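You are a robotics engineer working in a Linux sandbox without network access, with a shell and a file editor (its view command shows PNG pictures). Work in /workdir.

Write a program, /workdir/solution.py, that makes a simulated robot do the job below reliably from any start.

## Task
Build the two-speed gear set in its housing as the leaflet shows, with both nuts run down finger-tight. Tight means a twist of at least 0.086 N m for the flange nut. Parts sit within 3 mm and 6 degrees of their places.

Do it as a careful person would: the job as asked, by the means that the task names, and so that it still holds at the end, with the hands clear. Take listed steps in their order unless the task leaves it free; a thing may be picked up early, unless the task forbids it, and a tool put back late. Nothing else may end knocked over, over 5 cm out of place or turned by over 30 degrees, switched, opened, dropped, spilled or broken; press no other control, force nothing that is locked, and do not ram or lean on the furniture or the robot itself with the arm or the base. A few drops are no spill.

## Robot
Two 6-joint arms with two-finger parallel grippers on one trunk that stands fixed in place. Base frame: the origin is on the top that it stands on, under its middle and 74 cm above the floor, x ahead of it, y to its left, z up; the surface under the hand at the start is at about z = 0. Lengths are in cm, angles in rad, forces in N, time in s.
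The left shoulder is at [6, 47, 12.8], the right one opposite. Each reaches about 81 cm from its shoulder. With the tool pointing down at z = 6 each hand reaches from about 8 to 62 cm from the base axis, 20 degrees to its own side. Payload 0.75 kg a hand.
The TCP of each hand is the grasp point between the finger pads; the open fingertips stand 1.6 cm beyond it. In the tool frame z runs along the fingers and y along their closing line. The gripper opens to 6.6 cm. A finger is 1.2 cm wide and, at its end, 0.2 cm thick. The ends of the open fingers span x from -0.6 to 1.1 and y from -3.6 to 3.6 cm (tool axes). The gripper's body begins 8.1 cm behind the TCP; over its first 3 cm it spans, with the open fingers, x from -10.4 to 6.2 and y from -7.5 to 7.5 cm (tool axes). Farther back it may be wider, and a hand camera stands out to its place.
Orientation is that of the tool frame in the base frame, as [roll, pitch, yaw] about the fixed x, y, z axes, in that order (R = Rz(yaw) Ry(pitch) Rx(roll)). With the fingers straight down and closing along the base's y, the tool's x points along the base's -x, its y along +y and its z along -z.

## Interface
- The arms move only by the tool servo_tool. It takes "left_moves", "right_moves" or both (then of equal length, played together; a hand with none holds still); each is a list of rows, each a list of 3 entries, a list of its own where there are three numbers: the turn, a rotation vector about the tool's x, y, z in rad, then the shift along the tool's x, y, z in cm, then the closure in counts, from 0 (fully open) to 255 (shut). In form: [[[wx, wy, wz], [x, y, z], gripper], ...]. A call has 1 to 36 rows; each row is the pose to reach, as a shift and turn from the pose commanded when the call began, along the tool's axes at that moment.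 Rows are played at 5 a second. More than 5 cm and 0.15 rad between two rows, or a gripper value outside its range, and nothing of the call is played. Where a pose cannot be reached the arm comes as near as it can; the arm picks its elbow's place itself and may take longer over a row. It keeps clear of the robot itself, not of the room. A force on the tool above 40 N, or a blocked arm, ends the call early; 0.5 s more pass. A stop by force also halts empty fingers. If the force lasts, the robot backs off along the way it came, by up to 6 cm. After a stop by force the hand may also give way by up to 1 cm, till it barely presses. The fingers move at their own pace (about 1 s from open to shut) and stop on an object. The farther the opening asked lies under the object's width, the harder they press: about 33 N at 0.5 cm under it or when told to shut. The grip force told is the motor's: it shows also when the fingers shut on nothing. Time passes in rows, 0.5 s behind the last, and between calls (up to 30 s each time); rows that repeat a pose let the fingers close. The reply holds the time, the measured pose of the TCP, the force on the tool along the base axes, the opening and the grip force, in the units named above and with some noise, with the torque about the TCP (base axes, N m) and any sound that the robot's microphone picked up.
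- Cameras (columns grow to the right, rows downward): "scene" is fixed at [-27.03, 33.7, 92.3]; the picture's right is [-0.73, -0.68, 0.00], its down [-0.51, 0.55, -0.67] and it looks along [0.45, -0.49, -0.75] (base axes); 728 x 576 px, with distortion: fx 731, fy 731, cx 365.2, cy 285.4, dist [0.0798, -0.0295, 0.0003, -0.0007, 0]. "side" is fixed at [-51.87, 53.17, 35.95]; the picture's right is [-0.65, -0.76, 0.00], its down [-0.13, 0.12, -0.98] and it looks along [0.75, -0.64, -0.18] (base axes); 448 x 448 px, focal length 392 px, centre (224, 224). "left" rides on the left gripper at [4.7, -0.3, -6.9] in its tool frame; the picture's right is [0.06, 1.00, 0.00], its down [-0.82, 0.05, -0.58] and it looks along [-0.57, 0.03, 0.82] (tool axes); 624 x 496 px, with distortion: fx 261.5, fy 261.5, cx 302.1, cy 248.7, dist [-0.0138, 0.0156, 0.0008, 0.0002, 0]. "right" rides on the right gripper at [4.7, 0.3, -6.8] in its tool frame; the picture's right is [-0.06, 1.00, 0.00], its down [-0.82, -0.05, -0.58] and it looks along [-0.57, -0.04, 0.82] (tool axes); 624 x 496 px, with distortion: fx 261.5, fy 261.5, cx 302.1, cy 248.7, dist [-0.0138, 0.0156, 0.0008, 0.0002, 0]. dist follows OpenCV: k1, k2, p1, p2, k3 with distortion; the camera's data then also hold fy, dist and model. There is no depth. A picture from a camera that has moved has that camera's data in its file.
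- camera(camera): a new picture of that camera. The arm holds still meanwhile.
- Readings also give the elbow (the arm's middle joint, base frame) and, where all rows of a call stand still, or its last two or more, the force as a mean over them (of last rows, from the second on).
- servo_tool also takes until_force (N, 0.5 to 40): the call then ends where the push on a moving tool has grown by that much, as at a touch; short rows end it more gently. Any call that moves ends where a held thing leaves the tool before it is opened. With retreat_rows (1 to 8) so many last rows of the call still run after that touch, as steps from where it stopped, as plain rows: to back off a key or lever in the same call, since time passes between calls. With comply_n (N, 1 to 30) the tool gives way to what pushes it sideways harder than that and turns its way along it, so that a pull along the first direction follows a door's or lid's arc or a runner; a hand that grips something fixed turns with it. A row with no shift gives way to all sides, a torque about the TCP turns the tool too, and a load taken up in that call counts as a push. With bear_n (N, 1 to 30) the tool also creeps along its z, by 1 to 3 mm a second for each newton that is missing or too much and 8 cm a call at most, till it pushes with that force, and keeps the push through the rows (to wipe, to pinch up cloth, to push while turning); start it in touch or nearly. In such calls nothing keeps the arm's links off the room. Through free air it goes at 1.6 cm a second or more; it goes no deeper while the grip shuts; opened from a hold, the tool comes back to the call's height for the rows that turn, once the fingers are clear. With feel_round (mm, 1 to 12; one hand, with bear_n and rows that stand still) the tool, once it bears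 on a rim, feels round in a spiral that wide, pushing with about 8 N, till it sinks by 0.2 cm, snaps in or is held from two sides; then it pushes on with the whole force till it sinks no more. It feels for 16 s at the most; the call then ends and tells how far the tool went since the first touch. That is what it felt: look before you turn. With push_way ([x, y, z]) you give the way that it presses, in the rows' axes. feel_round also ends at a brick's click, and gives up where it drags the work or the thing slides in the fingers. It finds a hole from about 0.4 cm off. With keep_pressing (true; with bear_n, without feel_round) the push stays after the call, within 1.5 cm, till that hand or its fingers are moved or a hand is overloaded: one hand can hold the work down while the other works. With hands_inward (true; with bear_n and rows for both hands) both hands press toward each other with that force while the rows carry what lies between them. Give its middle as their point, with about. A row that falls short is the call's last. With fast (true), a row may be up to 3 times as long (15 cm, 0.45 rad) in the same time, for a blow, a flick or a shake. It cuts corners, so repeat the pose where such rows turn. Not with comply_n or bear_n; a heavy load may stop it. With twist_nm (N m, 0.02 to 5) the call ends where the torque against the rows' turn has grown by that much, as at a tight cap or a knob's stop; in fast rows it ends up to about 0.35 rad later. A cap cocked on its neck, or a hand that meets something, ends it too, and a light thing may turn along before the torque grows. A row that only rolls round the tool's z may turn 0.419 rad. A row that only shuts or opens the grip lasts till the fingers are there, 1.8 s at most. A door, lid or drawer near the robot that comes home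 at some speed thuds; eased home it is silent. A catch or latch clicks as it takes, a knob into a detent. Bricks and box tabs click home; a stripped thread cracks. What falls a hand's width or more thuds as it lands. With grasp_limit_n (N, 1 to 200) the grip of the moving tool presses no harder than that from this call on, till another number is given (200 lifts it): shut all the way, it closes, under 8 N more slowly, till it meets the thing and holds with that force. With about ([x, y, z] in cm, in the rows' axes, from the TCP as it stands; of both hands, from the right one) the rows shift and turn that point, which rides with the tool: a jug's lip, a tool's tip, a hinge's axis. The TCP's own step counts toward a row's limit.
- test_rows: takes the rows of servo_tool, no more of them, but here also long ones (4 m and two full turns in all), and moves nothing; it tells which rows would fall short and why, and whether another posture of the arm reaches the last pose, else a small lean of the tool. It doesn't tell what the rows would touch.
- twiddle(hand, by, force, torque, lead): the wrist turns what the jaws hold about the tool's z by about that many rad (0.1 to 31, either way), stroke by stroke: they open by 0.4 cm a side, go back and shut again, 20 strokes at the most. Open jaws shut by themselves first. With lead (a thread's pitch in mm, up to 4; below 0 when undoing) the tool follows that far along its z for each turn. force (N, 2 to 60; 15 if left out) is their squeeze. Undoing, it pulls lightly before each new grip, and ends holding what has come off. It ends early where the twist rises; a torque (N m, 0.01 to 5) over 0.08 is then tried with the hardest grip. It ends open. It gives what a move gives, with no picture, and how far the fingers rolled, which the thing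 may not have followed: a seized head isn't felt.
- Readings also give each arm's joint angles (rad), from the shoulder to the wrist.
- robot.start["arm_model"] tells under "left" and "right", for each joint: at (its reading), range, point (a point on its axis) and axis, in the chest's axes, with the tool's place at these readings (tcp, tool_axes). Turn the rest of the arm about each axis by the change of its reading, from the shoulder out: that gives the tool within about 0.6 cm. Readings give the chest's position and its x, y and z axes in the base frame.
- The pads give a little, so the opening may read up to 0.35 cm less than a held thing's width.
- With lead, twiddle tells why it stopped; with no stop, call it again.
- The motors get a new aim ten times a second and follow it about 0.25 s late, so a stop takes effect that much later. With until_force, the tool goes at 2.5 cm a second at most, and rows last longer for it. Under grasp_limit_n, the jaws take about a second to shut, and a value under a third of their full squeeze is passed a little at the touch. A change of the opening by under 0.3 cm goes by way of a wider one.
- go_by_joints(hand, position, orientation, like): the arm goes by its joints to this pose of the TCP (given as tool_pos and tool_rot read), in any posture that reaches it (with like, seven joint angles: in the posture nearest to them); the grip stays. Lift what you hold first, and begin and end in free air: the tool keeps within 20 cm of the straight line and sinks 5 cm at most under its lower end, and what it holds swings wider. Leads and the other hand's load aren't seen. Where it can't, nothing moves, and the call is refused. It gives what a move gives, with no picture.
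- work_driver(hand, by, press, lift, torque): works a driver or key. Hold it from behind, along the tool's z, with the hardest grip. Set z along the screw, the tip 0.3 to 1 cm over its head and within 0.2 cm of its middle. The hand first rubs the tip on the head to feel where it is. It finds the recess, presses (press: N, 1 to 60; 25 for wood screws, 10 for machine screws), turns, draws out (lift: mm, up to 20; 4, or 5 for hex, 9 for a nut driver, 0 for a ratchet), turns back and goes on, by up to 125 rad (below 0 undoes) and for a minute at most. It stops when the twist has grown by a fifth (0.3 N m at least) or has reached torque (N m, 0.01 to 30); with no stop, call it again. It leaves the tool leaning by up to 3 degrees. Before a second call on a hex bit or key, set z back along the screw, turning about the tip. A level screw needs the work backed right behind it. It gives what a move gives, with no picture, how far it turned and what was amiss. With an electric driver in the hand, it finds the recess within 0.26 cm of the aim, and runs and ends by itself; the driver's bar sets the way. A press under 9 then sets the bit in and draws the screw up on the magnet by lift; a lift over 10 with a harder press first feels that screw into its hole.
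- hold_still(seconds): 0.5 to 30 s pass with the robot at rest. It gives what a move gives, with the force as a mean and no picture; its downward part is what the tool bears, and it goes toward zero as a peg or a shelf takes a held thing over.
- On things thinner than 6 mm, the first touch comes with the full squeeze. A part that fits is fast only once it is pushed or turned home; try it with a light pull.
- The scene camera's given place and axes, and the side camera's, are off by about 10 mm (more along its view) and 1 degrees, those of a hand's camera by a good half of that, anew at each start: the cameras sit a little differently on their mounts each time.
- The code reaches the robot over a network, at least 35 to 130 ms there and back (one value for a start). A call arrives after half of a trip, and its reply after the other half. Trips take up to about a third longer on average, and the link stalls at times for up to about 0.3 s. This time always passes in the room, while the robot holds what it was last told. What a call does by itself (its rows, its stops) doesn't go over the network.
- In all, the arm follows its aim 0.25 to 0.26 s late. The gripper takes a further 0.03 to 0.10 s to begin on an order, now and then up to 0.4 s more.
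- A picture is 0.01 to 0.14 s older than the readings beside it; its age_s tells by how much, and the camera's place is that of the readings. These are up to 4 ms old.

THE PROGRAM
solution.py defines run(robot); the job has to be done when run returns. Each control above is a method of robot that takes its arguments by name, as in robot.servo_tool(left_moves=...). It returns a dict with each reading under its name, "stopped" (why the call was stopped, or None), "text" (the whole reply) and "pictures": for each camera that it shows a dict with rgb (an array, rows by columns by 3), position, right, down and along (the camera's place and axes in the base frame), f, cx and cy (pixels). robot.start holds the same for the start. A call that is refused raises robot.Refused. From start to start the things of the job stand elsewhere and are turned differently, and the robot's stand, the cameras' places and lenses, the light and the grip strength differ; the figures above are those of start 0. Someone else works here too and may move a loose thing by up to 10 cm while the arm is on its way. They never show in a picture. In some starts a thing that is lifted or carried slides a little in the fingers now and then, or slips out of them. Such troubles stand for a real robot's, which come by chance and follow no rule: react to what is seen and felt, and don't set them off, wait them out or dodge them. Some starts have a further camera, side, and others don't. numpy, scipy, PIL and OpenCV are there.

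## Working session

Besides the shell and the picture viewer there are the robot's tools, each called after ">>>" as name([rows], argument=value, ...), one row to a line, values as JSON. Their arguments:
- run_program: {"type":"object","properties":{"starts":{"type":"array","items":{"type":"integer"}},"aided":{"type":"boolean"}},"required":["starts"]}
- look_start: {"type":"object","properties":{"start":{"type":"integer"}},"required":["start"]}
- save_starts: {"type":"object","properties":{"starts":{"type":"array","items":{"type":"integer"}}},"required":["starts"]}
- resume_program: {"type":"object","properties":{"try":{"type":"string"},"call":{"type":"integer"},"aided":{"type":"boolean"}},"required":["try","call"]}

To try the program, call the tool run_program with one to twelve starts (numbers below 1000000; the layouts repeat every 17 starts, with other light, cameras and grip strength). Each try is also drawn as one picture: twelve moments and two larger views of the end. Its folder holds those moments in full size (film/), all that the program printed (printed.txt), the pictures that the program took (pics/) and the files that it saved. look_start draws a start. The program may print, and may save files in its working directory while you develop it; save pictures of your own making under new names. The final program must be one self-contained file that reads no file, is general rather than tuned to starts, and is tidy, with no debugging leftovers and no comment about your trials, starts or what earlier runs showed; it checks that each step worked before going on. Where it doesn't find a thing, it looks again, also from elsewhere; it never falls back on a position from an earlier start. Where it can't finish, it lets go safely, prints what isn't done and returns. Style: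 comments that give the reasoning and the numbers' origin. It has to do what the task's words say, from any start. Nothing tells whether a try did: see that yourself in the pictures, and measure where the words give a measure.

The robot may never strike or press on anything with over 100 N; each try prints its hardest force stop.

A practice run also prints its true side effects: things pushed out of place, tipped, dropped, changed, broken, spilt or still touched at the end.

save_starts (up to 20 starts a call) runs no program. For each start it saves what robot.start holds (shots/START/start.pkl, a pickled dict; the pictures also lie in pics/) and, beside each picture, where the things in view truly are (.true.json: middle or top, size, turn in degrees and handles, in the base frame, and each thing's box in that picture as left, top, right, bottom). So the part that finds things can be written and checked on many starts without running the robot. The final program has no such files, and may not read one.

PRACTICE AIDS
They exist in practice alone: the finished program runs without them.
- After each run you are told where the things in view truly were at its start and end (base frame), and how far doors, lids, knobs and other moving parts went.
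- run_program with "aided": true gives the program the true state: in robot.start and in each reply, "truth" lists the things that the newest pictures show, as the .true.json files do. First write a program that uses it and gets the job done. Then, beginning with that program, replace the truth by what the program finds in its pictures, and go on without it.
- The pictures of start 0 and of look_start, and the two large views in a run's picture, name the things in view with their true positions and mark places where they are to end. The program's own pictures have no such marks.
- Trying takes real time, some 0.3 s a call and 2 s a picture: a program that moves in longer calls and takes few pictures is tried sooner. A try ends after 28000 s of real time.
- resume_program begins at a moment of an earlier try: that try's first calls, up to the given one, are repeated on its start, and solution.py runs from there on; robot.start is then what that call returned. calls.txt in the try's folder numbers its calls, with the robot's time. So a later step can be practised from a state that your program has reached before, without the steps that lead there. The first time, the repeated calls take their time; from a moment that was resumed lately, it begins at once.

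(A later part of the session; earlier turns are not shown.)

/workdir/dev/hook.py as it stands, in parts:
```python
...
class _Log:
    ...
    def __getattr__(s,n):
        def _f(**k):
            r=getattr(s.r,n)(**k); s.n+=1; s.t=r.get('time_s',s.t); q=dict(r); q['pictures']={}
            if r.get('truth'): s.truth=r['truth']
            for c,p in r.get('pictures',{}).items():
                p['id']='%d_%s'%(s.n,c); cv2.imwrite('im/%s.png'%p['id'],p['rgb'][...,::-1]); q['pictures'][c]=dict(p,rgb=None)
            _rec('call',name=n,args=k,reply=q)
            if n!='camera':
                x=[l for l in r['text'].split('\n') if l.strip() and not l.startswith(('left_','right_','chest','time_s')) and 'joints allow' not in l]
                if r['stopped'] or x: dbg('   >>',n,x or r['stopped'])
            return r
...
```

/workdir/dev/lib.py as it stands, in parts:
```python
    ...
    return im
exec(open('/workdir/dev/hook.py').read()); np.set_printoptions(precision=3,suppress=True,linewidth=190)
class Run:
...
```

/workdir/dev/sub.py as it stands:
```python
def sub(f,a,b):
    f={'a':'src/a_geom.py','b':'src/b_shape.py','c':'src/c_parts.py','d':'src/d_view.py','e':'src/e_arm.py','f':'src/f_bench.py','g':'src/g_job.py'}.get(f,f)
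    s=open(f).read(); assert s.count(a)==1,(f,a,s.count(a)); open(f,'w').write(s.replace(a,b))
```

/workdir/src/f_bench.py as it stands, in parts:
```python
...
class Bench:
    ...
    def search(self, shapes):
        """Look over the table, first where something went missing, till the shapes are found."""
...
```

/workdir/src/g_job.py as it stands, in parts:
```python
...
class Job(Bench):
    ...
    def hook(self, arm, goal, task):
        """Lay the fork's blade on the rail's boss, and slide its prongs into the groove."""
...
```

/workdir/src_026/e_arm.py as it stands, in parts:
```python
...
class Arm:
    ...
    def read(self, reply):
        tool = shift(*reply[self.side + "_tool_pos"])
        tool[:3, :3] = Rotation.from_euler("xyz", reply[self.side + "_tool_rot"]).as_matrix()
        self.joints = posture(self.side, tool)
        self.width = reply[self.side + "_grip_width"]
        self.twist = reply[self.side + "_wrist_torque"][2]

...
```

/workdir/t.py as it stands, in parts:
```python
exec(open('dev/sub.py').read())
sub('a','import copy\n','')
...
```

```bash
cd /workdir && cat src/f_bench.py
```

```text
# ---------------------------------------------------------------------------
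# The bench: where things are, and how a hand gets about between them
# ---------------------------------------------------------------------------

ON_TABLE = (PLATE, RACK, FORK, LARGE_DRIVE, LARGE_DRIVEN, SMALL_DRIVE, SMALL_DRIVEN, BEARING,
            SLEEVE, COLLAR, NUT)
COUNTS = {BEARING: 4, NUT: 2}
# As far as the two hands reach.
TABLE = np.array(list(itertools.product(range(2, 63, 4), range(-54, 55, 4), [1.0])))


def hand_pose(point, heading, pitch=0.0):
    """The tool at a point, its camera looking along heading, its fingers raised by pitch."""
    return shift(*point) @ about(Z, heading) @ about(Y, -pitch) @ DOWN


def ground_tints(view, shape, pose, gap):
    """The colours of the ground just outside a shape."""
    corners = carry(pose, shape.corners).astype(np.float32)
    points, ways = along(cv2.convexHull(corners[:, :2].copy())[:, 0], 60)
    points = np.insert(points + gap * ways[:, ::-1] * [1, -1], 2, corners[:, 2].min(), 1)
    return view.tints(points[~shape.hides(carry(inv(pose), points), (inv(pose) @ view.pose)[:3, 3])])


def bareness(view, shape, pose, table_tint):
    """How much of the ground round a shape has the table's hue."""
    _, red, blue = (ground_tints(view, shape, pose, 0.1 + 0.15 * shape.radius) - table_tint).T
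    return np.mean((abs(red + blue) < 0.07) & (abs(red - blue) < 0.18))


def contrast(view, shape, pose):
    """From 0 to 1, how well the marked hue fills a part's outline and ends there."""
    inside = carry(pose, shape.patch if shape is BEARING else np.vstack([slab.inside for slab in shape.slabs]))
    hull = cv2.convexHull(np.float32(view.pixels(carry(pose, shape.corners))))[:, 0]
    points, ways = along(hull, 60)
    gap = 0.25 * view.focal[0] / norm(view.pose[:3, 3] - pose[:3, 3])
    within, around = (np.nan_to_num(sample(view.marked, pixels[None]), nan=0.4).mean()
                      for pixels in (view.pixels(inside), points + gap * ways[:, ::-1] * [1, -1]))
    return within * (1 - around) ** 2


def from_above(shape, rest):
    """The edges that a part lying that way shows from above, as a flat shape; and its pose in it."""
    if tilt_of(rest) == 0:
        return shape, rest
    rest = shift(*-carry(rest, shape.corners).mean(0)[:2]) @ rest
    points, ways = shape.edges(carry(inv(rest), 50 * UP))
    points = carry(rest, points)
    flat = Shape(face=points[:, 2].mean())
    flat.edge(np.insert(points[:, :2], 2, flat.face, 1), ways @ rest[:3, :3].T)
    return flat, rest


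def middle_of(shape, pose):
    return carry(pose, (shape.corners.min(0) + shape.corners.max(0)) / 2)


def fit_stray(view, shape, pose, reach):
    """A fallen part most likely lies flat; it is let tilt only where that fits clearly better."""
    to_part = restate(inv(shift(*middle_of(shape, pose))) @ pose)
    flat, tilted = (view.hunt(shape, pose, to_part @ doubt(*spreads) @ to_part.T, tries, reach)
                    for *spreads, tries in ((0.4, 0.15, 0.02, 0.15, 5), (0.4, 0.5, 0.2, 0.15, 16)))
    sunk = carry(tilted.pose, shape.corners)[:, 2].min() < -0.35
    return flat if sunk or credit(tilted) < credit(flat) + 0.1 else tilted


def colour_of(view, shape, pose, table_tint=None):
    """A part's colour, judged against the table (best that round it) so that the light cancels."""
    if table_tint is None:
        table_tint = np.median(ground_tints(view, shape, pose, 1.2), 0)
    # Where the face is turned away, points within the part show its side.
    patch = shape.patch * ([0.7, 0.7, 0.5] if tilt_of(pose) > 0.6 else 1)
    light, red, blue = np.median(view.tints(carry(pose, patch), (shape, pose)), 0) - table_tint
    if max(red, -blue) > 0.22:
        return "red" if red > -blue else "bronze"
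    # Black and grey parts stay bluish even where they glare.
    return "bright" if light - 3 * blue > -0.35 else "dark"


class Bench:
    def __init__(self, robot):
        self.robot = robot
        self.arms = [Arm(robot, side) for side in SHOULDERS]
        self.housing = Thing(HOUSING, np.eye(4))
        self.posts = [Thing(POST, np.eye(4))] + [Thing(ARM_FOOT, shift(*at[:2]))
                                                 for at in SHOULDERS.values()]
        self.loose, self.built = [], []
        self.working = self.lost_at = None

    @property
    def things(self):
        return [self.housing] + self.built + self.loose

    # -- getting about --

    def room(self, points, but=None, floor=0.0):
        """The least distance of each set of points from all that rises above floor."""
        nearest = np.full(points.shape[:-2], 5.0)
        for thing in self.things + self.posts:
            reach = norm(points[..., :2] - thing.pose[:2, 3], axis=-1).min()
            if thing is not but and reach < thing.shape.radius + 5:
                local = carry(inv(thing.pose), points)
                for slab in thing.shape.slabs:
                    if thing.pose[2, 3] + slab.high[2] > floor:
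                        nearest = np.minimum(nearest, slab.distance(local).min(-1))
        return nearest

    def travel(self, arm, goal, rest=1):
        """Up, across and down, high enough for the hand and its load to pass everything."""
        self.working = arm
        for other in self.arms:
            if other is not arm and abs(other.tool[1, 3]) < 40:
                self.fly(other, self.parking(other))
        self.fly(arm, goal, rest)

    def parking(self, arm):
        x, y, _ = SHOULDERS[arm.side]
        return hand_pose((x + 22, 0.92 * y, 18), 0.0)

    def fly(self, arm, goal, rest=0):
        arm.slack = np.eye(4)
        points, pivot = hand_points(max(arm.width, arm.opening)), [0, 0, TIP_Z]
        if arm.held:
            load = carry(arm.hold, arm.held.shape.corners[::3])
            points, pivot = np.vstack([points, load]), arm.hold[:3, 3]
        start = arm.tool
        # Round the camera post, the way leads through the middle of the arm's own side.
        halfway = arm.line(start, goal, 5.0)
        aside = halfway[len(halfway) // 2].copy()
        aside[:2, 3] = 26, SHOULDERS[arm.side][1] / 2
        ways = []
        for stops, height in itertools.product(([start, goal], [start, aside, goal]), range(4, 20, 2)):
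            tops = [shift(z=max(height - carry(pose, pivot)[2], 0)) @ pose for pose in stops]
            tops = [arm.leaned(pose, carry(pose, pivot)) for pose in tops]
            across = [pose for a, b in zip(tops, tops[1:]) for pose in arm.line(a, b, 1.5)]
            ways.append((self.room(carry(np.array(across), points)).min(), tops))
            if ways[-1][0] > 1.4:
                break
        room, tops = max(ways, key=lambda way: way[0])
        dbg("fly", arm.side, goal[:3, 3], "room", room, "z", tops[0][2, 3], len(tops))
        stops = [a for a, b in zip(tops + [goal], [start] + tops) if not np.allclose(a, b)]
        if stops and not arm.move(*stops, rest=rest):
            raise Trouble(f"the {arm.side} arm was stopped on its way")

    def viewpoint(self, arm, point, distance, spin=0.0, lean=0.0, pitch=0.0):
        """A pose from which the point shows beyond the fingertips, 7 degrees off the tool's z."""
        outward = point - SHOULDERS[arm.side]
        pose = (shift(*point) @ about(Z, np.arctan2(outward[1], outward[0])) @ about(Y, -lean)
                @ hand_pose((0, 0, 0), spin, pitch)
                @ shift(0.13 * distance - arm.mount[0, 3], 0, -distance - arm.mount[2, 3]))
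        return arm.leaned(pose, point)

    # -- the housing, and the arms' errors measured against it --

    def overviews(self):
        """Pictures of the whole table: the scene camera's, then one from each raised hand."""
        yield View(self.robot.camera(camera="scene")["pictures"]["scene"])
        for arm in self.arms:
            arm.move(hand_pose((18, SHOULDERS[arm.side][1] / 3, 26), 0.0), rest=2)
            view = arm.look()
            arm.move(self.parking(arm))
            yield view

    def spot_housing(self):
        for view in self.overviews():
            places = Plan(view, (30, 0), 36, HOUSING.face, 0.25).find(HOUSING, 3)
            fits = [view.fit(HOUSING, pose @ about(Z, yaw), doubt(1, 1, 0.03, 0.05), (6, 4, 3, 2, 1.5))
                    for _, pose in places for yaw in (0, PI)]
            best = max(fits, key=credit)
            # Laid over it the wrong way round, the shape still finds two thirds of its edges.
            if best.share > 0.72:
                self.housing.pose = shift(*best.pose[:2, 3]) @ about(Z, yaw_of(best.pose))
                return
        raise Trouble("the housing is nowhere to be seen")

    def solve(self, arms, housing_doubt=1e-4):
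        """Fit the arms' trims, and the housing's place, to all sightings."""
        def housing(v):
            return self.housing.pose @ step([v[0], v[1], 0, 0, 0, v[2] / 50])

        def errors(v):
            trims = zip(arms, v[3:].reshape(len(arms), -1))
            return np.concatenate([arm.misfit(trim, housing(v)) for arm, trim in trims]
                                  + [v[:3] / housing_doubt])

        now = np.concatenate([np.zeros(3)] + [arm.trim for arm in arms])
        best = least_squares(errors, now, method="lm", ftol=1e-4).x
        self.housing.pose = housing(best)
        for arm, trim in zip(arms, best[3:].reshape(len(arms), -1)):
            arm.trim = trim

    def calibrate(self):
        """Each hand looks at the housing in five postures; the pictures serve the search too."""
        for arm in self.arms:
            arm.move(self.parking(arm))
        self.spot_housing()
        taken = []
        for arm in self.arms:
            for way in (30, 0, 0.5), (25, 1.3, 0.1, 0.3), (23, 2.5, 0.3), (22, 0.3), (25, -1.3, 0.1, 0.3):
                self.travel(arm, self.viewpoint(arm, carry(self.housing.pose, DECK * UP), *way), 2)
                view = arm.look([self.housing])
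                taken.append((arm, arm.joints, view))
                spread = arm.spread(self.housing.pose, np.full(6, 0.025)) + doubt(1, 1, 0.01, 0.02)
                view.things = []
                fit = view.hunt(HOUSING, self.housing.pose, spread / (1 + len(arm.sightings)) ** 2, 40, 40)
                if fit.share > 0.7:
                    arm.note(view, fit)
                    self.solve(self.arms, 1.5)
        for arm, joints, view in taken:
            view.pose, view.things = arm.true_tool(joints, arm.trim) @ arm.mount, self.things
            arm.view = view
        for arm in self.arms:
            arm.table_tint = np.nanmedian(np.vstack([ground_tints(view, HOUSING, self.housing.pose, 2.5)
                                                     for own, _, view in taken if own is arm]), 0)
        for arm, _, view in taken:
            self.scan(arm, view)

    def sight(self, arm, learn=False):
        """A picture near the housing; the housing in it tells where the hand truly is."""
        view = arm.look(self.things)
        fingers_only = view.free.copy()
        if arm.held:
            for slab in arm.held.shape.slabs:
                view.cover(carry(arm.tool @ arm.hold, slab.corners))
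        fit = view.fit(HOUSING, self.housing.pose, arm.spread(self.housing.pose))
        if fit.share < 0.6:
            fit = view.hunt(HOUSING, self.housing.pose, 9 * arm.spread(self.housing.pose), 4, 16)
        view.free = fingers_only
        dbg("  sight", fit.share, fit.count, between(arm.tool, self.housing.pose @ inv(fit.pose) @ arm.tool) * [10, 10, 10, 1e3, 1e3, 1e3])
        if fit.share >= 0.6:
            if learn:
                arm.note(view, fit)
                self.solve([arm])
            view.pose = self.housing.pose @ inv(fit.pose) @ view.pose
            arm.slack = inv(arm.tool) @ view.pose @ inv(arm.mount)
        return view

    # -- finding parts --

    def missing(self, shapes=ON_TABLE):
        known = [thing.shape for thing in self.things]
        return [shape for shape in shapes if known.count(shape) < COUNTS.get(shape, 1)]

    def candidates(self, arm, view, shape, plan):
        """Places in a plan that have the shape's edges and colour, and bare table all round."""
        def looks_right(pose):
            return (bareness(view, shape, pose, arm.table_tint) > 0.7
                    and colour_of(view, shape, pose) == shape.colour)

        for merit, pose in plan.find(shape, 8 if shape.radius < 3 else 3):
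            if merit > 0.2 and norm(view.pose[:3, 3] - pose[:3, 3]) < 45 and looks_right(pose):
                fit = view.fit(shape, pose, doubt(0.5, 0.2, 0.01, 0.2), (4, 3, 2, 1.5))
                whole = len(shape.edges((inv(fit.pose) @ view.pose)[:3, 3])[0])
                least = 0.55 if shape in GEARS else 0.72
                if fit.count > 0.7 * whole and fit.share > least and looks_right(fit.pose):
                    yield fit

    def scan(self, arm, view):
        """Enter the missing things that a picture shows on the table."""
        ray = view.pose[:3, :3] @ [0, -0.35, 1]
        middle, plans = view.pose[:3, 3] - ray * view.pose[2, 3] / ray[2], {}
        for shape in self.missing():
            key = shape.face, 0.125 if shape.radius < 3 else 0.25
            if key not in plans:
                plans[key] = Plan(view, middle, 25, *key)
            for fit in self.candidates(arm, view, shape, plans[key]):
                if shape in self.missing() and self.room(fit.pose[None, :3, 3]) > 0.5:
                    dbg("found", shape.name, fit.pose[:3, 3], fit.share)
                    self.loose.append(Thing(shape, fit.pose))

    def could_lie(self, shape, pose, slack):
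        """A part lies inside nothing, and rests on the table or on something known."""
        corners = carry(pose, shape.corners[::3])
        gaps = self.room(corners[:, None])
        return (min(corners[:, 2].min(), np.percentile(gaps, 20)) > -slack
                and min(corners[:, 2].min(), gaps.min()) < slack)

    def evidence(self, view, shape, fit):
        """From 0 to 1, what speaks for a fallen part: its edges, and its hue against the ground."""
        return self.could_lie(shape, fit.pose, 0.55) * credit(fit) ** 0.5 * contrast(view, shape, fit.pose)

    def strays(self, arm, view, shape):
        """Fits of a part that has fallen, however it lies and whatever it lies on."""
        for rest in shape.rests:
            flat, rest = from_above(shape, rest)
            for ground in (0, 1.2, DECK, 9.5) + (4, 6, 8) * (flat is shape):
                plan = Plan(view, arm.tool[:3, 3], 20 - ground, ground + flat.face, 0.125)
                quarters = [0] if flat is shape else range(4)
                for (merit, place), quarter in itertools.product(plan.find(flat, 10), quarters):
                    pose = place @ about(Z, quarter * PI / 2) @ rest
                    if (merit > 0.15 and self.could_lie(shape, pose, 0.9)
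                            and contrast(view, shape, pose) > 0.25):
                        yield fit_stray(view, shape, pose, 6)

    def follow_up(self, arm, view, shape, checked):
        """Look at the likeliest stray in a picture from another side, and note how it holds up."""
        view.single_out(shape.colour, arm.table_tint)
        view.wipe_known()
        ranked = [(self.evidence(view, shape, fit), fit) for fit in self.strays(arm, view, shape)
                  if sum(apart(fit.pose, pose) < 2.5 for _, pose in checked) < 2]
        dbg("  strays", [(round(float(e), 2), fit.count, fit.pose[:3, 3], round(float(tilt_of(fit.pose)), 2)) for e, fit in sorted(ranked, key=lambda r: -r[0])[:3]], truth_near(np.eye(4), 200, shape.name))
        best, first = max(ranked, key=lambda pair: pair[0], default=(0, None))
        if best < 0.25:
            return
        middle = middle_of(shape, first.pose)
        looks = list(self.close_looks(middle, 16))
        if looks:
            other, pose = max(looks, key=lambda look: apart(look[1] @ look[0].mount, view.pose))
            self.travel(other, pose)
            closer = other.look(self.things)
            closer.single_out(shape.colour, other.table_tint)
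            closer.wipe_known()
            second = fit_stray(closer, shape, first.pose, 12)
            first = view.hunt(shape, second.pose, arm.spread(second.pose), 1, 4)
            checked.append((min(self.evidence(view, shape, first),
                                self.evidence(closer, shape, second)), second.pose))
            dbg("  checked", checked[-1][0], credit(first), credit(second), second.pose[:3, 3], tilt_of(second.pose), truth_off(second.pose, shape))

    def close_looks(self, point, distance):
        """Poses from which the nearer hand sees a point from above."""
        arm = self.working if abs(point[1]) < 8 else self.arms[int(point[1] < 0)]
        for spin in 0, 2.6, -1.3, 1.3:
            for farther in 0, 4, 8:
                pose = self.viewpoint(arm, point, distance + farther, spin, 0.1)
                if arm.margin(pose) > 0 and self.room(carry(pose, hand_points(FULL_OPEN))) > 1:
                    yield arm, pose
                    break

    def wide_looks(self, point, spread):
        """Poses that cover the table; each shows the most of what is still unseen near point."""
        likely = np.exp(-norm(TABLE[:, :2] - point, axis=1) / spread)
        lookouts = []
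        for arm, x, y, heading in itertools.product(self.arms, (16, 27, 38), (0.3, 0.6, 0.9),
                                                    (0, -1.5, 1.5, 3.1)):
            pose = hand_pose((x, y * SHOULDERS[arm.side][1], 23), heading, 0.25)
            if arm.margin(pose) > 0 and self.room(carry(pose, hand_points(FULL_OPEN))) > 2:
                arm.view.pose = pose @ arm.mount
                covered = norm(TABLE - arm.view.pose[:3, 3], axis=1) < 42
                for corner in itertools.product((-2, 2), (-2, 2), [0]):
                    covered &= arm.view.shows(TABLE + corner)
                lookouts.append((arm, pose, covered))

        def worth(lookout):
            arm, pose, covered = lookout
            effort = 4 + abs(arm.joints_for(pose) - arm.joints).max() + 6 * (arm is not self.working)
            return likely @ covered / effort

        for _ in range(24):
            lookouts.sort(key=worth)
            arm, pose, covered = lookouts.pop()
            likely[covered] *= 0.15
            yield arm, pose

    def search(self, shapes):
        """Look over the table, first where something went missing, till the shapes are found."""
        looks, checked = self.wide_looks((28, 0), 60), []
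        if self.lost_at is not None:
            looks = itertools.chain(self.close_looks(np.r_[self.lost_at, 0], 22),
                                    self.wide_looks(self.lost_at, 15))
        for count in itertools.count():
            if not self.missing(shapes):
                return
            arm, pose = next(looks, (None, None))
            if not arm:
                raise Trouble("not found: " + ", ".join(shape.name for shape in self.missing(shapes)))
            arm.opening = FULL_OPEN
            self.travel(arm, pose)
            view = arm.look(self.things)
            self.scan(arm, view)
            if self.lost_at is not None and self.missing(shapes):
                self.follow_up(arm, view, shapes[0], checked)
                best, pose = max(checked, key=lambda pair: pair[0], default=(0, None))
                # The longer nothing better turns up, the less it takes to convince.
                if best > max(0.46 - 0.015 * count, 0.28):
                    self.loose.append(Thing(shapes[0], pose, stray=True))
```

```bash
cd /workdir && cat src/g_job.py
```

```text
# ---------------------------------------------------------------------------
# The job
# ---------------------------------------------------------------------------

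# at: the axis in the housing; top: the height at which the part's foot first meets something;
# seat: the height at which its foot ends.
Step = namedtuple("Step", "shape at top seat")
SHAFT_TOP, PLATE_TOP = 10.2, 9.52
LEAFLET = [
    Step(BEARING, INPUT, DECK, 1.9),
    Step(BEARING, OUTPUT, DECK, 1.9),
    Step(INPUT_SHAFT, INPUT, 2.9, 2.0),
    Step(OUTPUT_SHAFT, OUTPUT, 2.9, 2.0),
    Step(SMALL_DRIVE, INPUT, SHAFT_TOP, 3.5),
    Step(LARGE_DRIVEN, OUTPUT, SHAFT_TOP, 3.5),
    Step(SLEEVE, INPUT, SHAFT_TOP, 4.9),
    Step(COLLAR, OUTPUT, SHAFT_TOP, 4.9),
    Step(FORK, RAIL_AT, BOSS_TOP, BOSS_TOP),
    Step(RAIL, RAIL_AT, BOSS_TOP + FORK.height, 3.4),
    Step(LARGE_DRIVE, INPUT, SHAFT_TOP, 6.9),
    Step(SMALL_DRIVEN, OUTPUT, SHAFT_TOP, 6.9),
    Step(PLATE, (0, 0), STUD_TOP, PILLAR_TOP),
    Step(BEARING, INPUT, SHAFT_TOP, 9.0),
    Step(BEARING, OUTPUT, SHAFT_TOP, 9.0),
    Step(NUT, STUDS[0], STUD_TOP, PLATE_TOP),
    Step(NUT, STUDS[1], STUD_TOP, PLATE_TOP),
]
# A stroke on a nut is five of its six flats, as much as the wrist has; the lead is in cm a turn.
STROKE, LEAD = 5 * PI / 3, 0.15

# grasp: the tool in the part's frame; goal: the part's pose at the end.
Move = namedtuple("Move", "cost arm thing grasp goal")


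def level(pose, height):
    return shift(z=height - pose[2, 3]) @ pose


def foot_height(shape, pose):
    """The highest point of a part's foot; a degree of tilt is put down to the measuring."""
    foot = shape.corners[shape.corners[:, 2] < 0.15] * [1, 1, 0]
    return max((carry(pose, foot)[:, 2] - 0.02 * norm(foot, axis=1)).max(), pose[2, 3])


def grasps(shape, pitch):
    """The tool in the part's frame, for each heading."""
    # Slanted fingers grip higher by as much as a corner of their tips dips.
    height = shape.grip_height + min(max(0.64 * pitch, -0.36 * pitch), 0.2)
    return hand_pose((0, 0, height), shape.headings, pitch) @ shift(-TIP_X * (shape is not NUT), 0, -TIP_Z)


class Job(Bench):
    def strain(self, arm, tools, thing, opening):
        """How ill each tool pose suits the arm; 100 or more where it cannot be."""
        hand = hand_points(opening)
        points, joints = carry(tools, hand), arm.joints_for(tools)
        margin = np.minimum(arm.margin(tools), arm.margin(shift(z=1.5) @ tools))
        slant = np.arccos(np.clip(-tools[:, 2, 2], -1, 1))
        within = (margin >= 0) & ((points[..., 2] + 0.1 * hand[:, 2]).min(1) > 0)
        cost = (100 * ~within + 3 * np.maximum(0.3 - margin, 0) + 0.04 * joints[:, 5] ** 2
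                + slant + 2 * slant ** 2)
        if within.any():
            points = points[within]
            room = self.room(points, thing, points[..., 2].min() + 0.3)
            # The leaflet leans back somewhere behind the parts, so the hand may not overhang them.
            behind = np.maximum(tools[within, 0, 3:] + 3.5, 44) + 0.6 * points[..., 2] - points[..., 0]
            cost[within] += (100 * (room < 0.05) + 0.4 / np.maximum(room, 0.05)
                             + 0.5 * np.maximum(1 - behind.min(1), 0))
        return cost

    def best_move(self, thing, goal, top, any_yaw=False):
        """The arm and the grasp that best suit both the part's place and its goal."""
        shape, moves = thing.shape, []
        count = len(shape.headings)
        turns = np.arange(count) - np.arange(count)[:, None]
        barred = (turns * shape.fold % count != 0) & (not any_yaw)
        pitches = [0, 0.15, -0.15, 0.3, -0.3, 0.45, -0.45, 0.6]
        if max(tilt_of(thing.pose), tilt_of(goal)) > 0.6:
            pitches += [-0.6, 0.78, -0.78, 0.92, -0.92, 1.05, PI / 2, 2.5, -2.4]
        if shape is NUT and top == STUD_TOP:  # the wrist turns it: from straight above, by its flats
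            pitches, barred[1::2] = [0], True
        for pitch, arm in itertools.product(pitches, self.arms):
            if tilt_of(goal) < 0.1 and any(move.cost < abs(pitch) + 2 * pitch ** 2 + 0.2 for move in moves):
                break
            grips = grasps(shape, pitch)
            pick = self.strain(arm, thing.pose @ grips, thing, min(shape.width + 1.6, FULL_OPEN))
            place = self.strain(arm, goal @ grips, thing, shape.width + 0.5)
            place += 100 * (arm.margin(shift(z=top + 0.5 - goal[2, 3]) @ goal @ grips) < 0)
            cost = pick[:, None] + place + 1000 * barred
            i, j = np.unravel_index(cost.argmin(), cost.shape)
            moves.append(Move(cost[i, j], arm, thing, grips[i],
                              goal @ about(Z, turns[i, j] * 2 * PI / count)))
        return min(moves, key=lambda move: move.cost)

    def sort_rack(self):
        """Tell which of the rack's three holes holds which shaft, and which the rail."""
        rack = next(thing for thing in self.loose if thing.shape is RACK)
        arm = self.arms[int(rack.pose[1, 3] < 0)]
        heading = wrap(yaw_of(rack.pose), PI)
        point = carry(rack.pose, 4 * UP)
        arm.opening = FULL_OPEN
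        self.travel(arm, arm.leaned(hand_pose(point, heading, 0.45) @ shift(-2, 0, -13), point))
        view = arm.look(self.things)
        rack.pose = view.hunt(RACK, rack.pose, doubt(0.5, 0.2, 0.01, 0.03), 3, 16).pose
        holes = [rack.pose @ shift(y=y) for y in (-5, 0, 5)]
        holes.sort(key=lambda hole: np.median(view.tints(carry(hole, np.outer(np.linspace(3, 7, 20), UP)))[:, 0]))
        holes[1:] = sorted(holes[1:], key=lambda hole: view.fit(
            RAIL, hole @ shift(z=0.4), doubt(0.03, 0.03, 0.01, 0.01)).share - view.fit(
            OUTPUT_SHAFT, hole @ shift(z=0.9), doubt(0.03, 0.03, 0.01, 0.01)).share)
        for shape, hole, foot in zip((INPUT_SHAFT, OUTPUT_SHAFT, RAIL), holes, (0.9, 0.9, 0.4)):
            self.loose.append(Thing(shape, hole @ shift(z=foot), rack))

    def examine(self, arm, thing, reach):
        """Measure a loose part from close by, and tell whether it is still there."""
        view = arm.look(self.things)
        shape = thing.shape
        if thing.rack:
            rack = thing.rack
            fit = view.hunt(RACK, rack.pose, doubt(0.2, 0.2, 0.01, 0.01), 8, 10)
            if fit.share > 0.6:
                for other in [other for other in self.loose if other.rack] + [rack]:
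                    other.pose = fit.pose @ inv(rack.pose) @ other.pose
            fits = [view.hunt(shape, thing.pose, doubt(0.1, 0.03, 0.01, 0.3, 0.5), 10, 6)]
        elif thing.stray:
            view.single_out(shape.colour, arm.table_tint)
            fits = [fit_stray(view, shape, thing.pose, 16)]
        elif reach:
            view.things.remove(thing)
            plan = Plan(view, thing.pose[:3, 3], reach + shape.radius, shape.face, 0.125)
            fits = [fit for fit in self.candidates(arm, view, shape, plan)
                    if self.room(fit.pose[None, :3, 3], thing) > 0.5]
            if not fits:  # from a slanted hand a finger may hide half of the part
                fit = view.hunt(shape, thing.pose, doubt(0.4, 0.1, 0.005, 0.05), 4, 20)
                fits = [fit] * bool(credit(fit) > 0.55)
        else:
            fits = [view.hunt(shape, thing.pose, doubt(0.3, 0.08, 0.005, 0.03), 1, 12)]
        dbg("  examine", [(round(float(fit.share), 2), fit.count, between(thing.pose, fit.pose)) for fit in fits])
        if not fits:
            return False
        fit = min(fits, key=lambda fit: apart(fit.pose, thing.pose))
        if fit.share < 0.45 and not (thing.stray and contrast(view, shape, fit.pose) > 0.3):
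            return False
        # Of the poses that look alike, keep the one nearest to the old, for the grasp's sake.
        change = yaw_of(inv(thing.pose) @ fit.pose)
        thing.pose = fit.pose @ about(Z, (wrap(change, 2 * PI / shape.fold) if shape.fold else 0) - change)
        return True

    def pick(self, move):
        arm, thing, shape = move.arm, move.thing, move.thing.shape
        planned = thing.pose
        arm.opening = FULL_OPEN
        above = shift(z=4 + 0.5 * shape.radius) @ planned @ move.grasp @ shift(-1)
        self.travel(arm, arm.leaned(above, planned[:3, 3]))
        if not self.examine(arm, thing, 6):
            self.loose.remove(thing)
            self.lost_at = planned[:2, 3]
            raise Trouble(f"the {shape.name} is not where it was seen")
        if apart(thing.pose, planned) > 1.5:
            raise Trouble(f"the {shape.name} has moved")
        arm.opening = min(shape.width + 1.6, FULL_OPEN)
        tool = thing.pose @ move.grasp
        arm.move(shift(z=shape.height - shape.grip_height + 0.8) @ tool, tool, pace=2.5, rest=1)
        if not self.examine(arm, thing, 0):
            raise Trouble(f"the {shape.name} is not between the fingers")
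        for _ in range(3):
            off = between(arm.tool, thing.pose @ move.grasp)
            dbg("  grasp off", off * [10, 10, 10, 1e3, 1e3, 1e3])
            if (abs(off[:3]) < [0.2, 0.25, 0.13]).all():
                break
            arm.move(thing.pose @ move.grasp)
        arm.grip(0)
        arm.hold = inv(arm.tool) @ thing.pose
        dbg("  gripped", arm.width, between(inv(move.grasp), arm.hold) * [10, 10, 10, 1e3, 1e3, 1e3])
        arm.hold[1, 3] -= carry(arm.hold, shape.grip_height * UP)[1]
        self.loose.remove(thing)
        arm.held = thing
        arm.check_hold()
        arm.move(shift(z=2.2) @ arm.tool, pace=0.7)
        arm.check_hold()

    def watch(self, arm, learn=False):
        """Measure the hand against the housing, and the held part against the hand."""
        view = self.sight(arm, learn)
        shape = arm.held.shape
        # Between the pads a part can slide two ways, and swing about the closing line.
        slides = restate(shift(-TIP_X, 0, 0.4 - TIP_Z) @ arm.hold) * [1, 0, 1, 0, 0.6, 0]
        fits = []
        for size, tries, reach in (0.08, 6, 8), (0.4, 40, 24):
            spread = size ** 2 * slides @ slides.T + doubt(0.04, 0.02, 0.01, 0.5 * size, shape.grip_height)
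            fits.append(view.hunt(shape, arm.tool @ arm.hold, spread, tries, reach))
            dbg("  held", fits[-1].share, fits[-1].count, between(arm.tool @ arm.hold, fits[-1].pose) * [10, 10, 10, 1e3, 1e3, 1e3], arm.width, truth_off(fits[-1].pose, shape))
            if fits[0].share > 0.72 and tilt_of(inv(arm.tool @ arm.hold) @ fits[0].pose) < 0.03:
                break
        fit = fits[-1] if credit(fits[-1]) > credit(fits[0]) + 0.06 else fits[0]
        if credit(fit) > 0.35 and fit.count > 30:
            arm.hold = inv(arm.tool) @ fit.pose
        return foot_height(shape, arm.tool @ arm.hold)

    def felt(self, arm, played):
        """After a move with a part in the fingers: the height that its foot has reached."""
        arm.check_hold()
        if not played:
            raise Trouble(f"the {arm.side} arm was stopped with the {arm.held.shape.name}")
        return (arm.tool @ arm.hold)[2, 3]

    def bring(self, arm, *poses, **how):
        """Move the held part through poses."""
        played = arm.move(*[pose @ inv(arm.hold) for pose in poses], **how)
        dbg("  bring", poses[-1][2, 3], between(poses[-1], arm.tool @ arm.hold) * [10, 10, 10, 1e3, 1e3, 1e3], arm.width)
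        return self.felt(arm, played)

    def wiggle(self, arm, pose, twist):
        """Press the held part toward pose, lightly at first, while it circles and turns."""
        part = np.linspace(0, 1, 24)
        ways = 0.28 * np.sin(PI * part ** 0.7) * np.exp(6j * PI * part)
        played = arm.follow([pose @ shift(way.real, way.imag, 0.35 * (1 - t)) @ about(Z, twist * np.sin(2 * PI * t))
                             @ inv(arm.hold) for t, way in zip(part, ways)], touching=True)
        dbg("  wiggle", pose[2, 3], between(pose, arm.tool @ arm.hold) * [10, 10, 10, 1e3, 1e3, 1e3], arm.width)
        return self.felt(arm, played)

    def goal(self, task):
        """A part's pose in the gear set, turned to suit the hexagon or the teeth that it meets."""
        goal = self.housing.pose @ shift(*task.at, task.seat)
        if task.shape in GEARS:
            keyed = [thing for thing in self.built if thing.shape.fold == 6][-1]
            yaw, teeth = yaw_of(inv(goal) @ keyed.pose), len(task.shape.headings)
            if task.at == OUTPUT:
                yaw = (PI - (SMALL[0] + LARGE[0] - teeth) * yaw) / teeth
            return goal @ about(Z, yaw)
        if task.shape is FORK:
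            return goal @ about(Z, np.arctan2(*np.subtract(RAIL_AT, OUTPUT)[::-1]))
        if task.shape is RAIL:
            goal[:2, 3] = (goal[:2, 3] + self.built[-1].pose[:2, 3]) / 2
        return goal

    def release(self, arm, goal):
        """Let go of the part, rise, and see that it has stayed on its seat."""
        thing, shape = arm.held, arm.held.shape
        pose = goal @ about(Z, yaw_of(inv(goal) @ arm.tool @ arm.hold))
        arm.grip(shape.width + 0.8)
        arm.held, thing.pose, thing.rack = None, pose, None
        self.built.append(thing)
        arm.move(shift(z=shape.height - shape.grip_height + 1.5) @ arm.tool, pace=1.5, rest=1)
        view = self.sight(arm)
        spread = doubt(0.1, 0.2, 0.06 if shape is BEARING else 0.02, 0.3 if shape is INPUT_SHAFT else 0.05)
        fit = view.hunt(shape, pose, spread, 10, 6)
        dbg("  seated", fit.share, fit.count, between(goal, fit.pose) * [10, 10, 10, 1e3, 1e3, 1e3], truth_off(fit.pose, shape))
        dbg("  TRUTH", truth_near(goal, 3, shape.name))
        if credit(fit) < 0.45:
            return
        if foot_height(shape, fit.pose) > goal[2, 3] + (0.27 if shape is BEARING else 0.5):
            thing.pose, thing.stray = fit.pose, True
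            self.loose.append(self.built.pop())
            raise Trouble(f"the {shape.name} is not on its seat")
        thing.pose = fit.pose if shape is FORK else goal @ about(Z, yaw_of(inv(goal) @ fit.pose))

    def hover(self, arm, pose):
        """Carry the held part to just over a pose, and measure it there."""
        above = shift(z=1.5) @ pose
        self.travel(arm, arm.leaned(above @ inv(arm.hold), above[:3, 3]))
        arm.check_hold()
        self.watch(arm, learn=True)
        self.bring(arm, shift(z=0.8) @ pose, shift(z=0.3) @ pose, pace=1.0, rest=1)
        self.watch(arm)

    def insert(self, arm, goal, task):
        """Lower the held part to its seat in short steps, working it past whatever holds it up."""
        pitch = 2 * PI / task.shape.fold if task.shape in GEARS else 0
        self.hover(arm, level(goal, task.top))
        pose, height, deepest, misses = goal, task.top + 0.3, task.seat - 0.3, 0
        for _ in range(40):
            home = task.seat + 0.36 + 0.06 * min(misses, 3)
            aim = max(height - 0.85, deepest)
            height = stuck = self.bring(arm, level(pose, aim), pace=0.4, touching=True)
            if task.seat + 0.15 < height < aim + 0.27:
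                continue
            if stuck < home and (stuck := self.watch(arm)) < home:
                return goal
            self.wiggle(arm, level(pose, max(height - 0.5, deepest)), 0.02 + pitch / 8)
            height = self.watch(arm)
            if height < home:
                return goal
            if height > stuck - 0.2:
                misses += 1
                if misses > 10:
                    break
                if pitch and height < task.top - 0.8:
                    turns = goal @ about(Z, pitch * np.array([0.382, -0.618]))
                    goal = turns[self.strain(arm, turns @ inv(arm.hold), None, arm.width).argmin()]
                aside = 0.07 * np.sqrt(misses - 1) * np.exp(2.4j * misses)
                height += 0.3
                lifted, pose = level(pose, height), shift(aside.real, aside.imag) @ goal
                self.bring(arm, lifted, level(pose, height), pace=1.0, touching=True)
        raise Trouble(f"the {task.shape.name} does not go in")

    def hook(self, arm, goal, task):
        """Lay the fork's blade on the rail's boss, and slide its prongs into the groove."""
        for lift in (-0.1, 0.05, -0.25, 0.2):
            self.hover(arm, goal @ shift(2.2))
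            self.bring(arm, goal @ shift(2.2, 0, lift), goal @ shift(-0.1, 0, lift), pace=0.3, touching=True)
            self.watch(arm)
            if apart(arm.tool @ arm.hold, goal) < 0.25:
                return goal
            self.bring(arm, goal @ shift(2.2, 0, lift), pace=0.5, touching=True)
        raise Trouble("the shift fork does not go into the groove")

    def screw(self, arm, goal, task):
        """Run the held nut down, stroke by stroke, till the wrist feels it tight on the plate."""
        def wound_up(pose):
            return pose @ about(Z, arm.joints_for(pose @ inv(arm.hold))[5] + STROKE / 2)

        pose = wound_up(level(goal, task.top))
        self.hover(arm, pose)
        self.bring(arm, shift(z=-0.35) @ pose, pace=0.4, touching=True)
        idle = []
        for _ in range(14):
            start, slow = arm.joints[5], pose[2, 3] < task.seat + 0.2
            if arm.roll(STROKE, 0.15 if slow else 0.35, twist_nm=0.13):
                idle.append(arm.twist)
            else:
                arm.roll(0.12, 0.03)
            twist = arm.twist - np.median(idle or 0)
            dbg("  stroke", arm.joints[5] - start, "twist", arm.twist, twist, arm.width, truth_near(goal, 3, "nut"))
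            arm.hold = inv(grasps(NUT, 0)[0])
            pose = (level(goal, pose[2, 3] - LEAD * (arm.joints[5] - start) / (2 * PI))
                    @ about(Z, yaw_of(inv(goal) @ arm.tool @ arm.hold)))
            if twist > 0.13 and pose[2, 3] < task.seat + 0.15:
                return goal
            arm.grip(NUT.width + 1)
            pose = pose @ about(Z, PI / 3 * round((arm.joints[5] + STROKE / 2) / (PI / 3) - 0.25))
            arm.move(pose @ inv(arm.hold), pace=8, rest=1)
            thing, arm.held = arm.held, None
            fit = self.sight(arm).hunt(NUT, pose, doubt(0.05, 0.2, 0.02, 0.1), 3, 6)
            dbg("  nut", fit.share, fit.pose[2, 3], between(pose, fit.pose) * [10, 10, 10, 1e3, 1e3, 1e3])
            arm.held, pose = thing, level(pose, fit.pose[2, 3])
            arm.grip(0)
            arm.check_hold()
        raise Trouble("the flange nut does not come tight")

    def put_down(self, arm, pose):
        """Set the held part on the table, or back into the rack."""
        thing, shape = arm.held, arm.held.shape
        if thing.rack:
            self.insert(arm, pose, Step(shape, None, RACK.height, pose[2, 3]))
        else:
            self.travel(arm, shift(z=1.5) @ pose @ inv(arm.hold))
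            self.bring(arm, shift(z=-0.4) @ pose, pace=0.5, touching=True)
        thing.pose, arm.held = level(arm.tool @ arm.hold, pose[2, 3]), None
        thing.stray = tilt_of(pose) > 0.1
        self.loose.append(thing)
        arm.grip(min(shape.width + 1.6, FULL_OPEN))
        arm.move(shift(z=shape.height - shape.grip_height + 1) @ arm.tool, pace=1.5)

    def draw_out(self, arm, task):
        """Lift the held part slowly off whatever it has been put on or in."""
        pose = arm.tool @ arm.hold
        if apart(pose, self.goal(task)) < 1 and pose[2, 3] < task.top + 0.5:
            self.bring(arm, level(pose, task.top + 0.8), pace=0.5, touching=True)

    def free_spots(self, thing):
        """Poses in which a part can lie with room for the fingers, at least as upright as now."""
        shape = thing.shape
        rests = shape.rests[:1] + [rest for rest in shape.rests[1:]
                                   if tilt_of(rest) < tilt_of(thing.pose) + 0.6]
        spots = np.array([shift(x, y) @ about(Z, yaw) @ rest
                          for x in range(14, 43, 4) for y in range(-32, 33, 4)
                          for rest in rests for yaw in range(6)])
        corners = carry(spots, shape.corners[::5])
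        spots = spots[(self.room(corners, thing) > 2.3) & (corners[..., 0].max(1) < 44)]
        return np.random.default_rng(0).permutation(spots)[:60]

    def best_relay(self, thing, goal, top):
        """The best move to a spot on the table, and the cost of going on from there to the goal."""
        place, relays = thing.pose, [(np.inf, None, np.inf)]
        for spot in self.free_spots(thing):
            first = self.best_move(thing, spot, spot[2, 3] + 1)
            if first.cost < 100:
                thing.pose = first.goal
                # Where one relay is not enough, it counts as a gain to get the part more upright.
                onward = min(self.best_move(thing, goal, top, True).cost, 60 + 10 * tilt_of(spot))
                thing.pose = place
                relays.append((0.5 * first.cost + onward + 0.01 * apart(place, spot), first, onward))
                if sum(onward < 2 for _, _, onward in relays) > 5:
                    break
        return min(relays, key=lambda relay: relay[0])[1:]

    def best_way(self, thing, task):
        """The best move to the seat; a lying part that is alike at both ends may go either end up."""
        shape, ways = thing.shape, []
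        poses = [thing.pose]
        if shape in (SLEEVE, COLLAR, RAIL) and tilt_of(thing.pose) > 1.2:
            poses.append(thing.pose @ shift(z=shape.height) @ about(X, PI))
        for pose in poses:
            thing.pose = pose
            ways.append((self.best_move(thing, self.goal(task), task.top, shape in (INPUT_SHAFT, NUT)), pose))
        move, thing.pose = min(ways, key=lambda way: way[0].cost)
        return move

    def fetch(self, task):
        """Pick up a part for the step; one that has fallen goes first, for it may be in the way."""
        self.search([task.shape])
        things = [thing for thing in self.loose if thing.shape is task.shape]
        things = [thing for thing in things if thing.stray] or things
        for _ in range(4):
            move = min((self.best_way(thing, task) for thing in things), key=lambda move: move.cost)
            if move.cost > 3:
                relay, onward = self.best_relay(move.thing, self.goal(task), task.top)
                if onward < move.cost - 2:
                    dbg("RELAY", move.cost, relay.cost, onward, relay.arm.side, relay.goal[:2, 3], tilt_of(relay.goal), tilt_of(relay.grasp @ DOWN))
                    self.pick(relay)
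                    relay.thing.rack = None
                    self.put_down(relay.arm, relay.goal)
                    continue
            if move.cost >= 100:
                break
            dbg("STEP", task.shape.name, move.arm.side, move.cost, "pitch", tilt_of(move.grasp @ DOWN), "place", np.degrees(yaw_of(move.goal @ move.grasp @ DOWN)))
            self.pick(move)
            self.draw_out(move.arm, task)
            return move
        raise Trouble(f"no hand can bring the {task.shape.name} to its place")

    def empty_hands(self, task):
        """After trouble: put down what is still held, or note where it was lost."""
        for arm in [arm for arm in self.arms if arm.held]:
            thing, pose = arm.held, arm.tool @ arm.hold
            threaded = thing.shape is NUT and apart(pose, self.goal(task)) < 0.5 and pose[2, 3] < task.top - 0.2
            if arm.holds() and not threaded:
                self.draw_out(arm, task)
                spots = thing.pose @ about(Z, thing.shape.headings) if thing.rack else self.free_spots(thing)
                self.put_down(arm, spots[self.strain(arm, spots @ inv(arm.hold), None, arm.width + 1.6).argmin()])
                continue
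            arm.held = None
            arm.grip(min(thing.shape.width + 1.6, FULL_OPEN))
            # A loss is told late, so the part lies some way back toward where it came from.
            back = thing.pose[:2, 3] - pose[:2, 3]
            self.lost_at = pose[:2, 3] + unit(back) * min(norm(back), 8)
            if thing.rack and norm(back) < 20:
                self.loose.append(thing)

    def do(self, task):
        """One step of the leaflet; whatever goes wrong, it starts over with empty hands."""
        fit_in = {FORK: self.hook, NUT: self.screw}.get(task.shape, self.insert)
        for tries_left in range(6, -1, -1):
            try:
                self.empty_hands(task)
                move = self.fetch(task)
                return self.release(move.arm, fit_in(move.arm, move.goal, task))
            except (Trouble, self.robot.Refused) as trouble:
                dbg("TROUBLE", trouble, truth_near(np.eye(4), 200, task.shape.name))
                if not tries_left:
                    raise

    def stand_back(self, task):
        """Let go of everything and take both hands well away from the work."""
        for _ in range(3):
            try:
                self.empty_hands(task)
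                for arm in sorted(self.arms, key=lambda arm: arm is not self.working):
                    self.fly(arm, self.parking(arm))
                return
            except (Trouble, self.robot.Refused) as trouble:
                print("While standing back:", trouble)


def run(robot):
    job, left_to_do = Job(robot), list(LEAFLET)
    try:
        job.calibrate()
        job.search(ON_TABLE)
        job.sort_rack()
        while left_to_do:
            save(job, 17 - len(left_to_do))
            job.do(left_to_do[0])
            del left_to_do[0]
        save(job, 17)
    except (Trouble, robot.Refused) as trouble:
        dbg("GIVEUP", trouble)
        print(f"Stopped: {trouble}. Not fitted:", ", ".join(task.shape.name for task in left_to_do))
    job.stand_back((left_to_do or LEAFLET)[0])
```

```bash
cd /workdir && python - <<'E'
exec(open('dev/sub.py').read())
sub('dev/hook.py',"and 'joints allow' not in l]","and 'joints allow' not in l and 'stops so far' not in l]")
sub('sm',"        if not m: continue\n","        if not m or re.search(r\"\\['stops so far[^']*'\\]\",l): continue\n")
sub('sm',"        if k=='STATE': print(out);","        if k=='STATE': print(out[:900]);")
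sub('sm',"\n    print(out)\n","\n    print(out[:900])\n")
sub('lg',"for l in sys.stdin:\n","for l in sys.stdin:\n    if re.search(r'\\[.stops so far[^]]*\\]$',l): continue\n")
E
./sm 029_start6 | cut -c1-900; cat dev/show.py
```

```text
== 029_start6

#0@58,128s ball_bearing/R c0.6 p0.00 h90 e.95 e.92 H.91 H.97 H.97 S.97(0.4,0.0,0.3|-1,-5)
#1@75,153s ball_bearing/L c2.4 p0.30 h-60 e.89 e.94 H.96 H.98(-0,0,-0|16,56,-0) H.98(-0,0,-0|17,57,-0) b2.14 H.97 S.96(0.1,-0.4,-0.1|-1,5)
#2@92,178s <92 LAY input shaft 4.799 [18.57 16.76] 0.92> e.80 e.72 y0.78 C0.77 input_shaft/L c5.9 p0.92 h0 e.87 e.82 H.78(-1,0,-2|0,-4,-7) H.74 b2.00 H.78 S.80(-0.9,0.1,0.3|2,6)
#3@123,258s <123 LAY output shaft 4.597 [18.45 29.66] 0.78> e.86 e.69 y0.56 C0.57 output_shaft/L c4.8 p0.92 h-15 e.50 e.56 H.79 H.68 H.69(2,0,-2|6,10,-0) b2.05 H.72 S.85(0.1,0.2,0.4|3,0)
#4@153,334s small_drive_gear/L c1.8 p0.30 h91 e.76 e.88 H.88 H.86 b3.69 H.75 S.78(-0.4,0.7,1.4|-2,-1)
#5@176,367s large_driven_gear/R c0.5 p0.00 h80 e.82 e.87 H.78 H.83 H.92 S.88(-0.5,-0.8,0.1|-6,-5)
#6@199,401s spacer_sleeve/R c0.8 p0.00 h90 e.76 e.84 H.84 H.81 H.86 S.97(0.1,-0.2,1.8|11,-10)
#7@220,430s shift_collar/R c0.4 p0.00 h75 e.80 e.74 H.92 H.85 H.86 S.71(-0.0,-0.4,0.4|-7,2)
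#8@242,460s <242 LAY shift fork 6.775 [ 35.95 -25.88] 0.78> e.75 e.84 <250 >> servo_tool ['stops so far: 1, the hardest at 40 N', 'stopped in row 1 (right hand): the force on the tool passed its limit at 40 N> <250 DEVTROUBLE the shift fork is not in the fingers> shift_fork/R c0.5 p0.00 h0 e.86 e.87 H.93 H.93 H.93 S.80(-1.1,-0.3,0.0|7,-3)
#9@269,499s <269 LAY shift rail 4.325 [19.32 14.34] 0.78> e.79 e.78 y0.76 C0.75 shift_rail/L c4.4 p0.92 h-30 e.84 e.78 H.88(-8,-1,-0|-12,113,-1) H.96(-8,-1,-0|-10,-1,-0) H.93 b3.49 H.00 S.67(-0.4,-0.8,-0.3|1,-1)
#10@306,586s large_drive_gear/R c0.6 p0.00 h101 e.80 e.78 H.68 H.67 H.74 H.86 S.83(0.1,-0.2,0.0|-0,-2)
#11@325,615s small_driven_gear/R c1.1 p0.15 h90 e.85 e.84 H.73 H.77 b6.93 H.82 S.85(0.4,-0.5,0.6|8,-11)
#12@344,641s bearing_plate/R c0.3 p0.00 h90 e.94 e.74 H.70 H.70 H.67 H.67 b8.55 H.69 H.69 S.76(0.2,0.3,0.3|0,2)
#13@361,668s ball_bearing/L c1.5 p0.30 h-60 e.88 e.96 H.95 H.99 b9.29 H.99 S.95(-0.2,-0.0,2.2|12,87) !!378 the ball bearing is not on its seat; ball_bearing/R c0.6 p0.00 h60 e.91 e.94 H.98 H.99 H.92 S.85(0.2,-0.0,0.5|-8,13)
#14@397,718s ball_bearing/L c2.5 p0.45 h-75 e.93 e.87 H.93 H.97 b9.15 H.92 S.97(0.3,0.4,-0.1|-3,1)
#15@417,745s <417 LAY flange nut 5.503 [24.51  9.78] 0.78> e.93 e.91 y0.50 C0.35 y0.39 C0.29 y0.14 y0.24 y0.45 C0.02 y0.00 y0.18 y0.19 y0.14 <453 RELAY 107.518 4.781 1.165 left [26. 12.] 0.0 0.78> e.50 e.67 !!459 the flange nut is not in the fingers; y0.46 C0.36 y0.26 C0.22 y0.27 C0.10 y0.45 C0.00 y0.42 C0.05 y0.00 y0.26 C0.19 y0.04 <490 RELAY 105.584 3.54 0.787 left [18. -8.] 0.0 0.6> e.55 e.60 !!496 the flange nut is not in the fingers; y0.37 C0.00 y0.52 C0.27 y0.32 C0.27 y0.41 C0.03 y0.17 y0.30 C0.20 y0.01 y0.17 y0.20 y0.00 y0.64 C0.17 y0.19 y0.30 C0.14 y0.24 y0.00 y0.26 C0.00 y0.00 y0.00 y0.18 y0.16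 y0.00 y0.75 C0.17 y0.19 y0.00 y0.00 y0.00 y0.35 C0.18 y0.17 !!580 not found: flange nut; y0.37 C0.01 y0.39 C0.22 y0.37 C0.25 y0.42 C0.05 y0.15 y0.21 y0.00 y0.00 y0.00 y0.21 y0.00 y0.00 y0.09 y0.35 C0.07 y0.16 y0.00 y0.06 y0.19 y0.82 C0.60 <640 RELAY 124.104 4.348 77.8 right [ 38. -32.] 1.
# show.py run k crop id id ... : the last fits of each picture
import sys; sys.path.insert(0,'/workdir/dev')
exec(open('/workdir/dev/lib.py').read())
R=Run(sys.argv[1]); k=float(sys.argv[2]); crop=eval(sys.argv[3]); ims=[]
for a in sys.argv[4:]:
    raw=a.endswith('r'); a=a.rstrip('r')
    n=[p for p in R.pics if p.startswith(a+'_')][0]
    F=[e for e in R.of('fit') if e['view']==n]; best={}
    for e in F:
        key=(e['shape'],tuple(np.round(e['fit'][0][:2,3]/3)))
        if key not in best or e['fit'][1]>best[key]['fit'][1]: best[key]=e
    im=cv2.imread(f'{R.dir}/im/{n}.png'); im=cv2.LUT(im,(255*(np.arange(256)/255)**float(os.environ.get('G',1))).astype('u1')); im=cv2.resize(im,None,fx=k,fy=k,interpolation=cv2.INTER_CUBIC)
    for e,col in zip([] if raw else best.values(),itertools.cycle([(0,255,0),(255,0,255),(0,255,255),(0,0,255)])):
        v=R.view(dict(e,covers=e['covers'] if e['shape']=='HOUSING' else e['covers'][:6])); M=e['fit'][0]
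        if not e['shape']: continue
        P,W=v.edges(globals()[e['shape']],M)
        for p in v.pixels(carry(M,P)): cv2.circle(im,tuple(np.rint(((p+.5)*k-.5)*16).astype(int)),14,col,-1,cv2.LINE_AA,4)
    if crop:
        x0,y0,x1,y1=(int(c*k) for c in crop); im=im[y0:y1,x0:x1].copy()
    cv2.putText(im,n,(3,14),0,.45,(0,0,0),3); cv2.putText(im,n,(3,14),0,.45,(255,255,255),1); ims.append(im)
mont(ims,min(len(ims),int(os.environ.get('C',2))),'/workdir/v/a.png')
```

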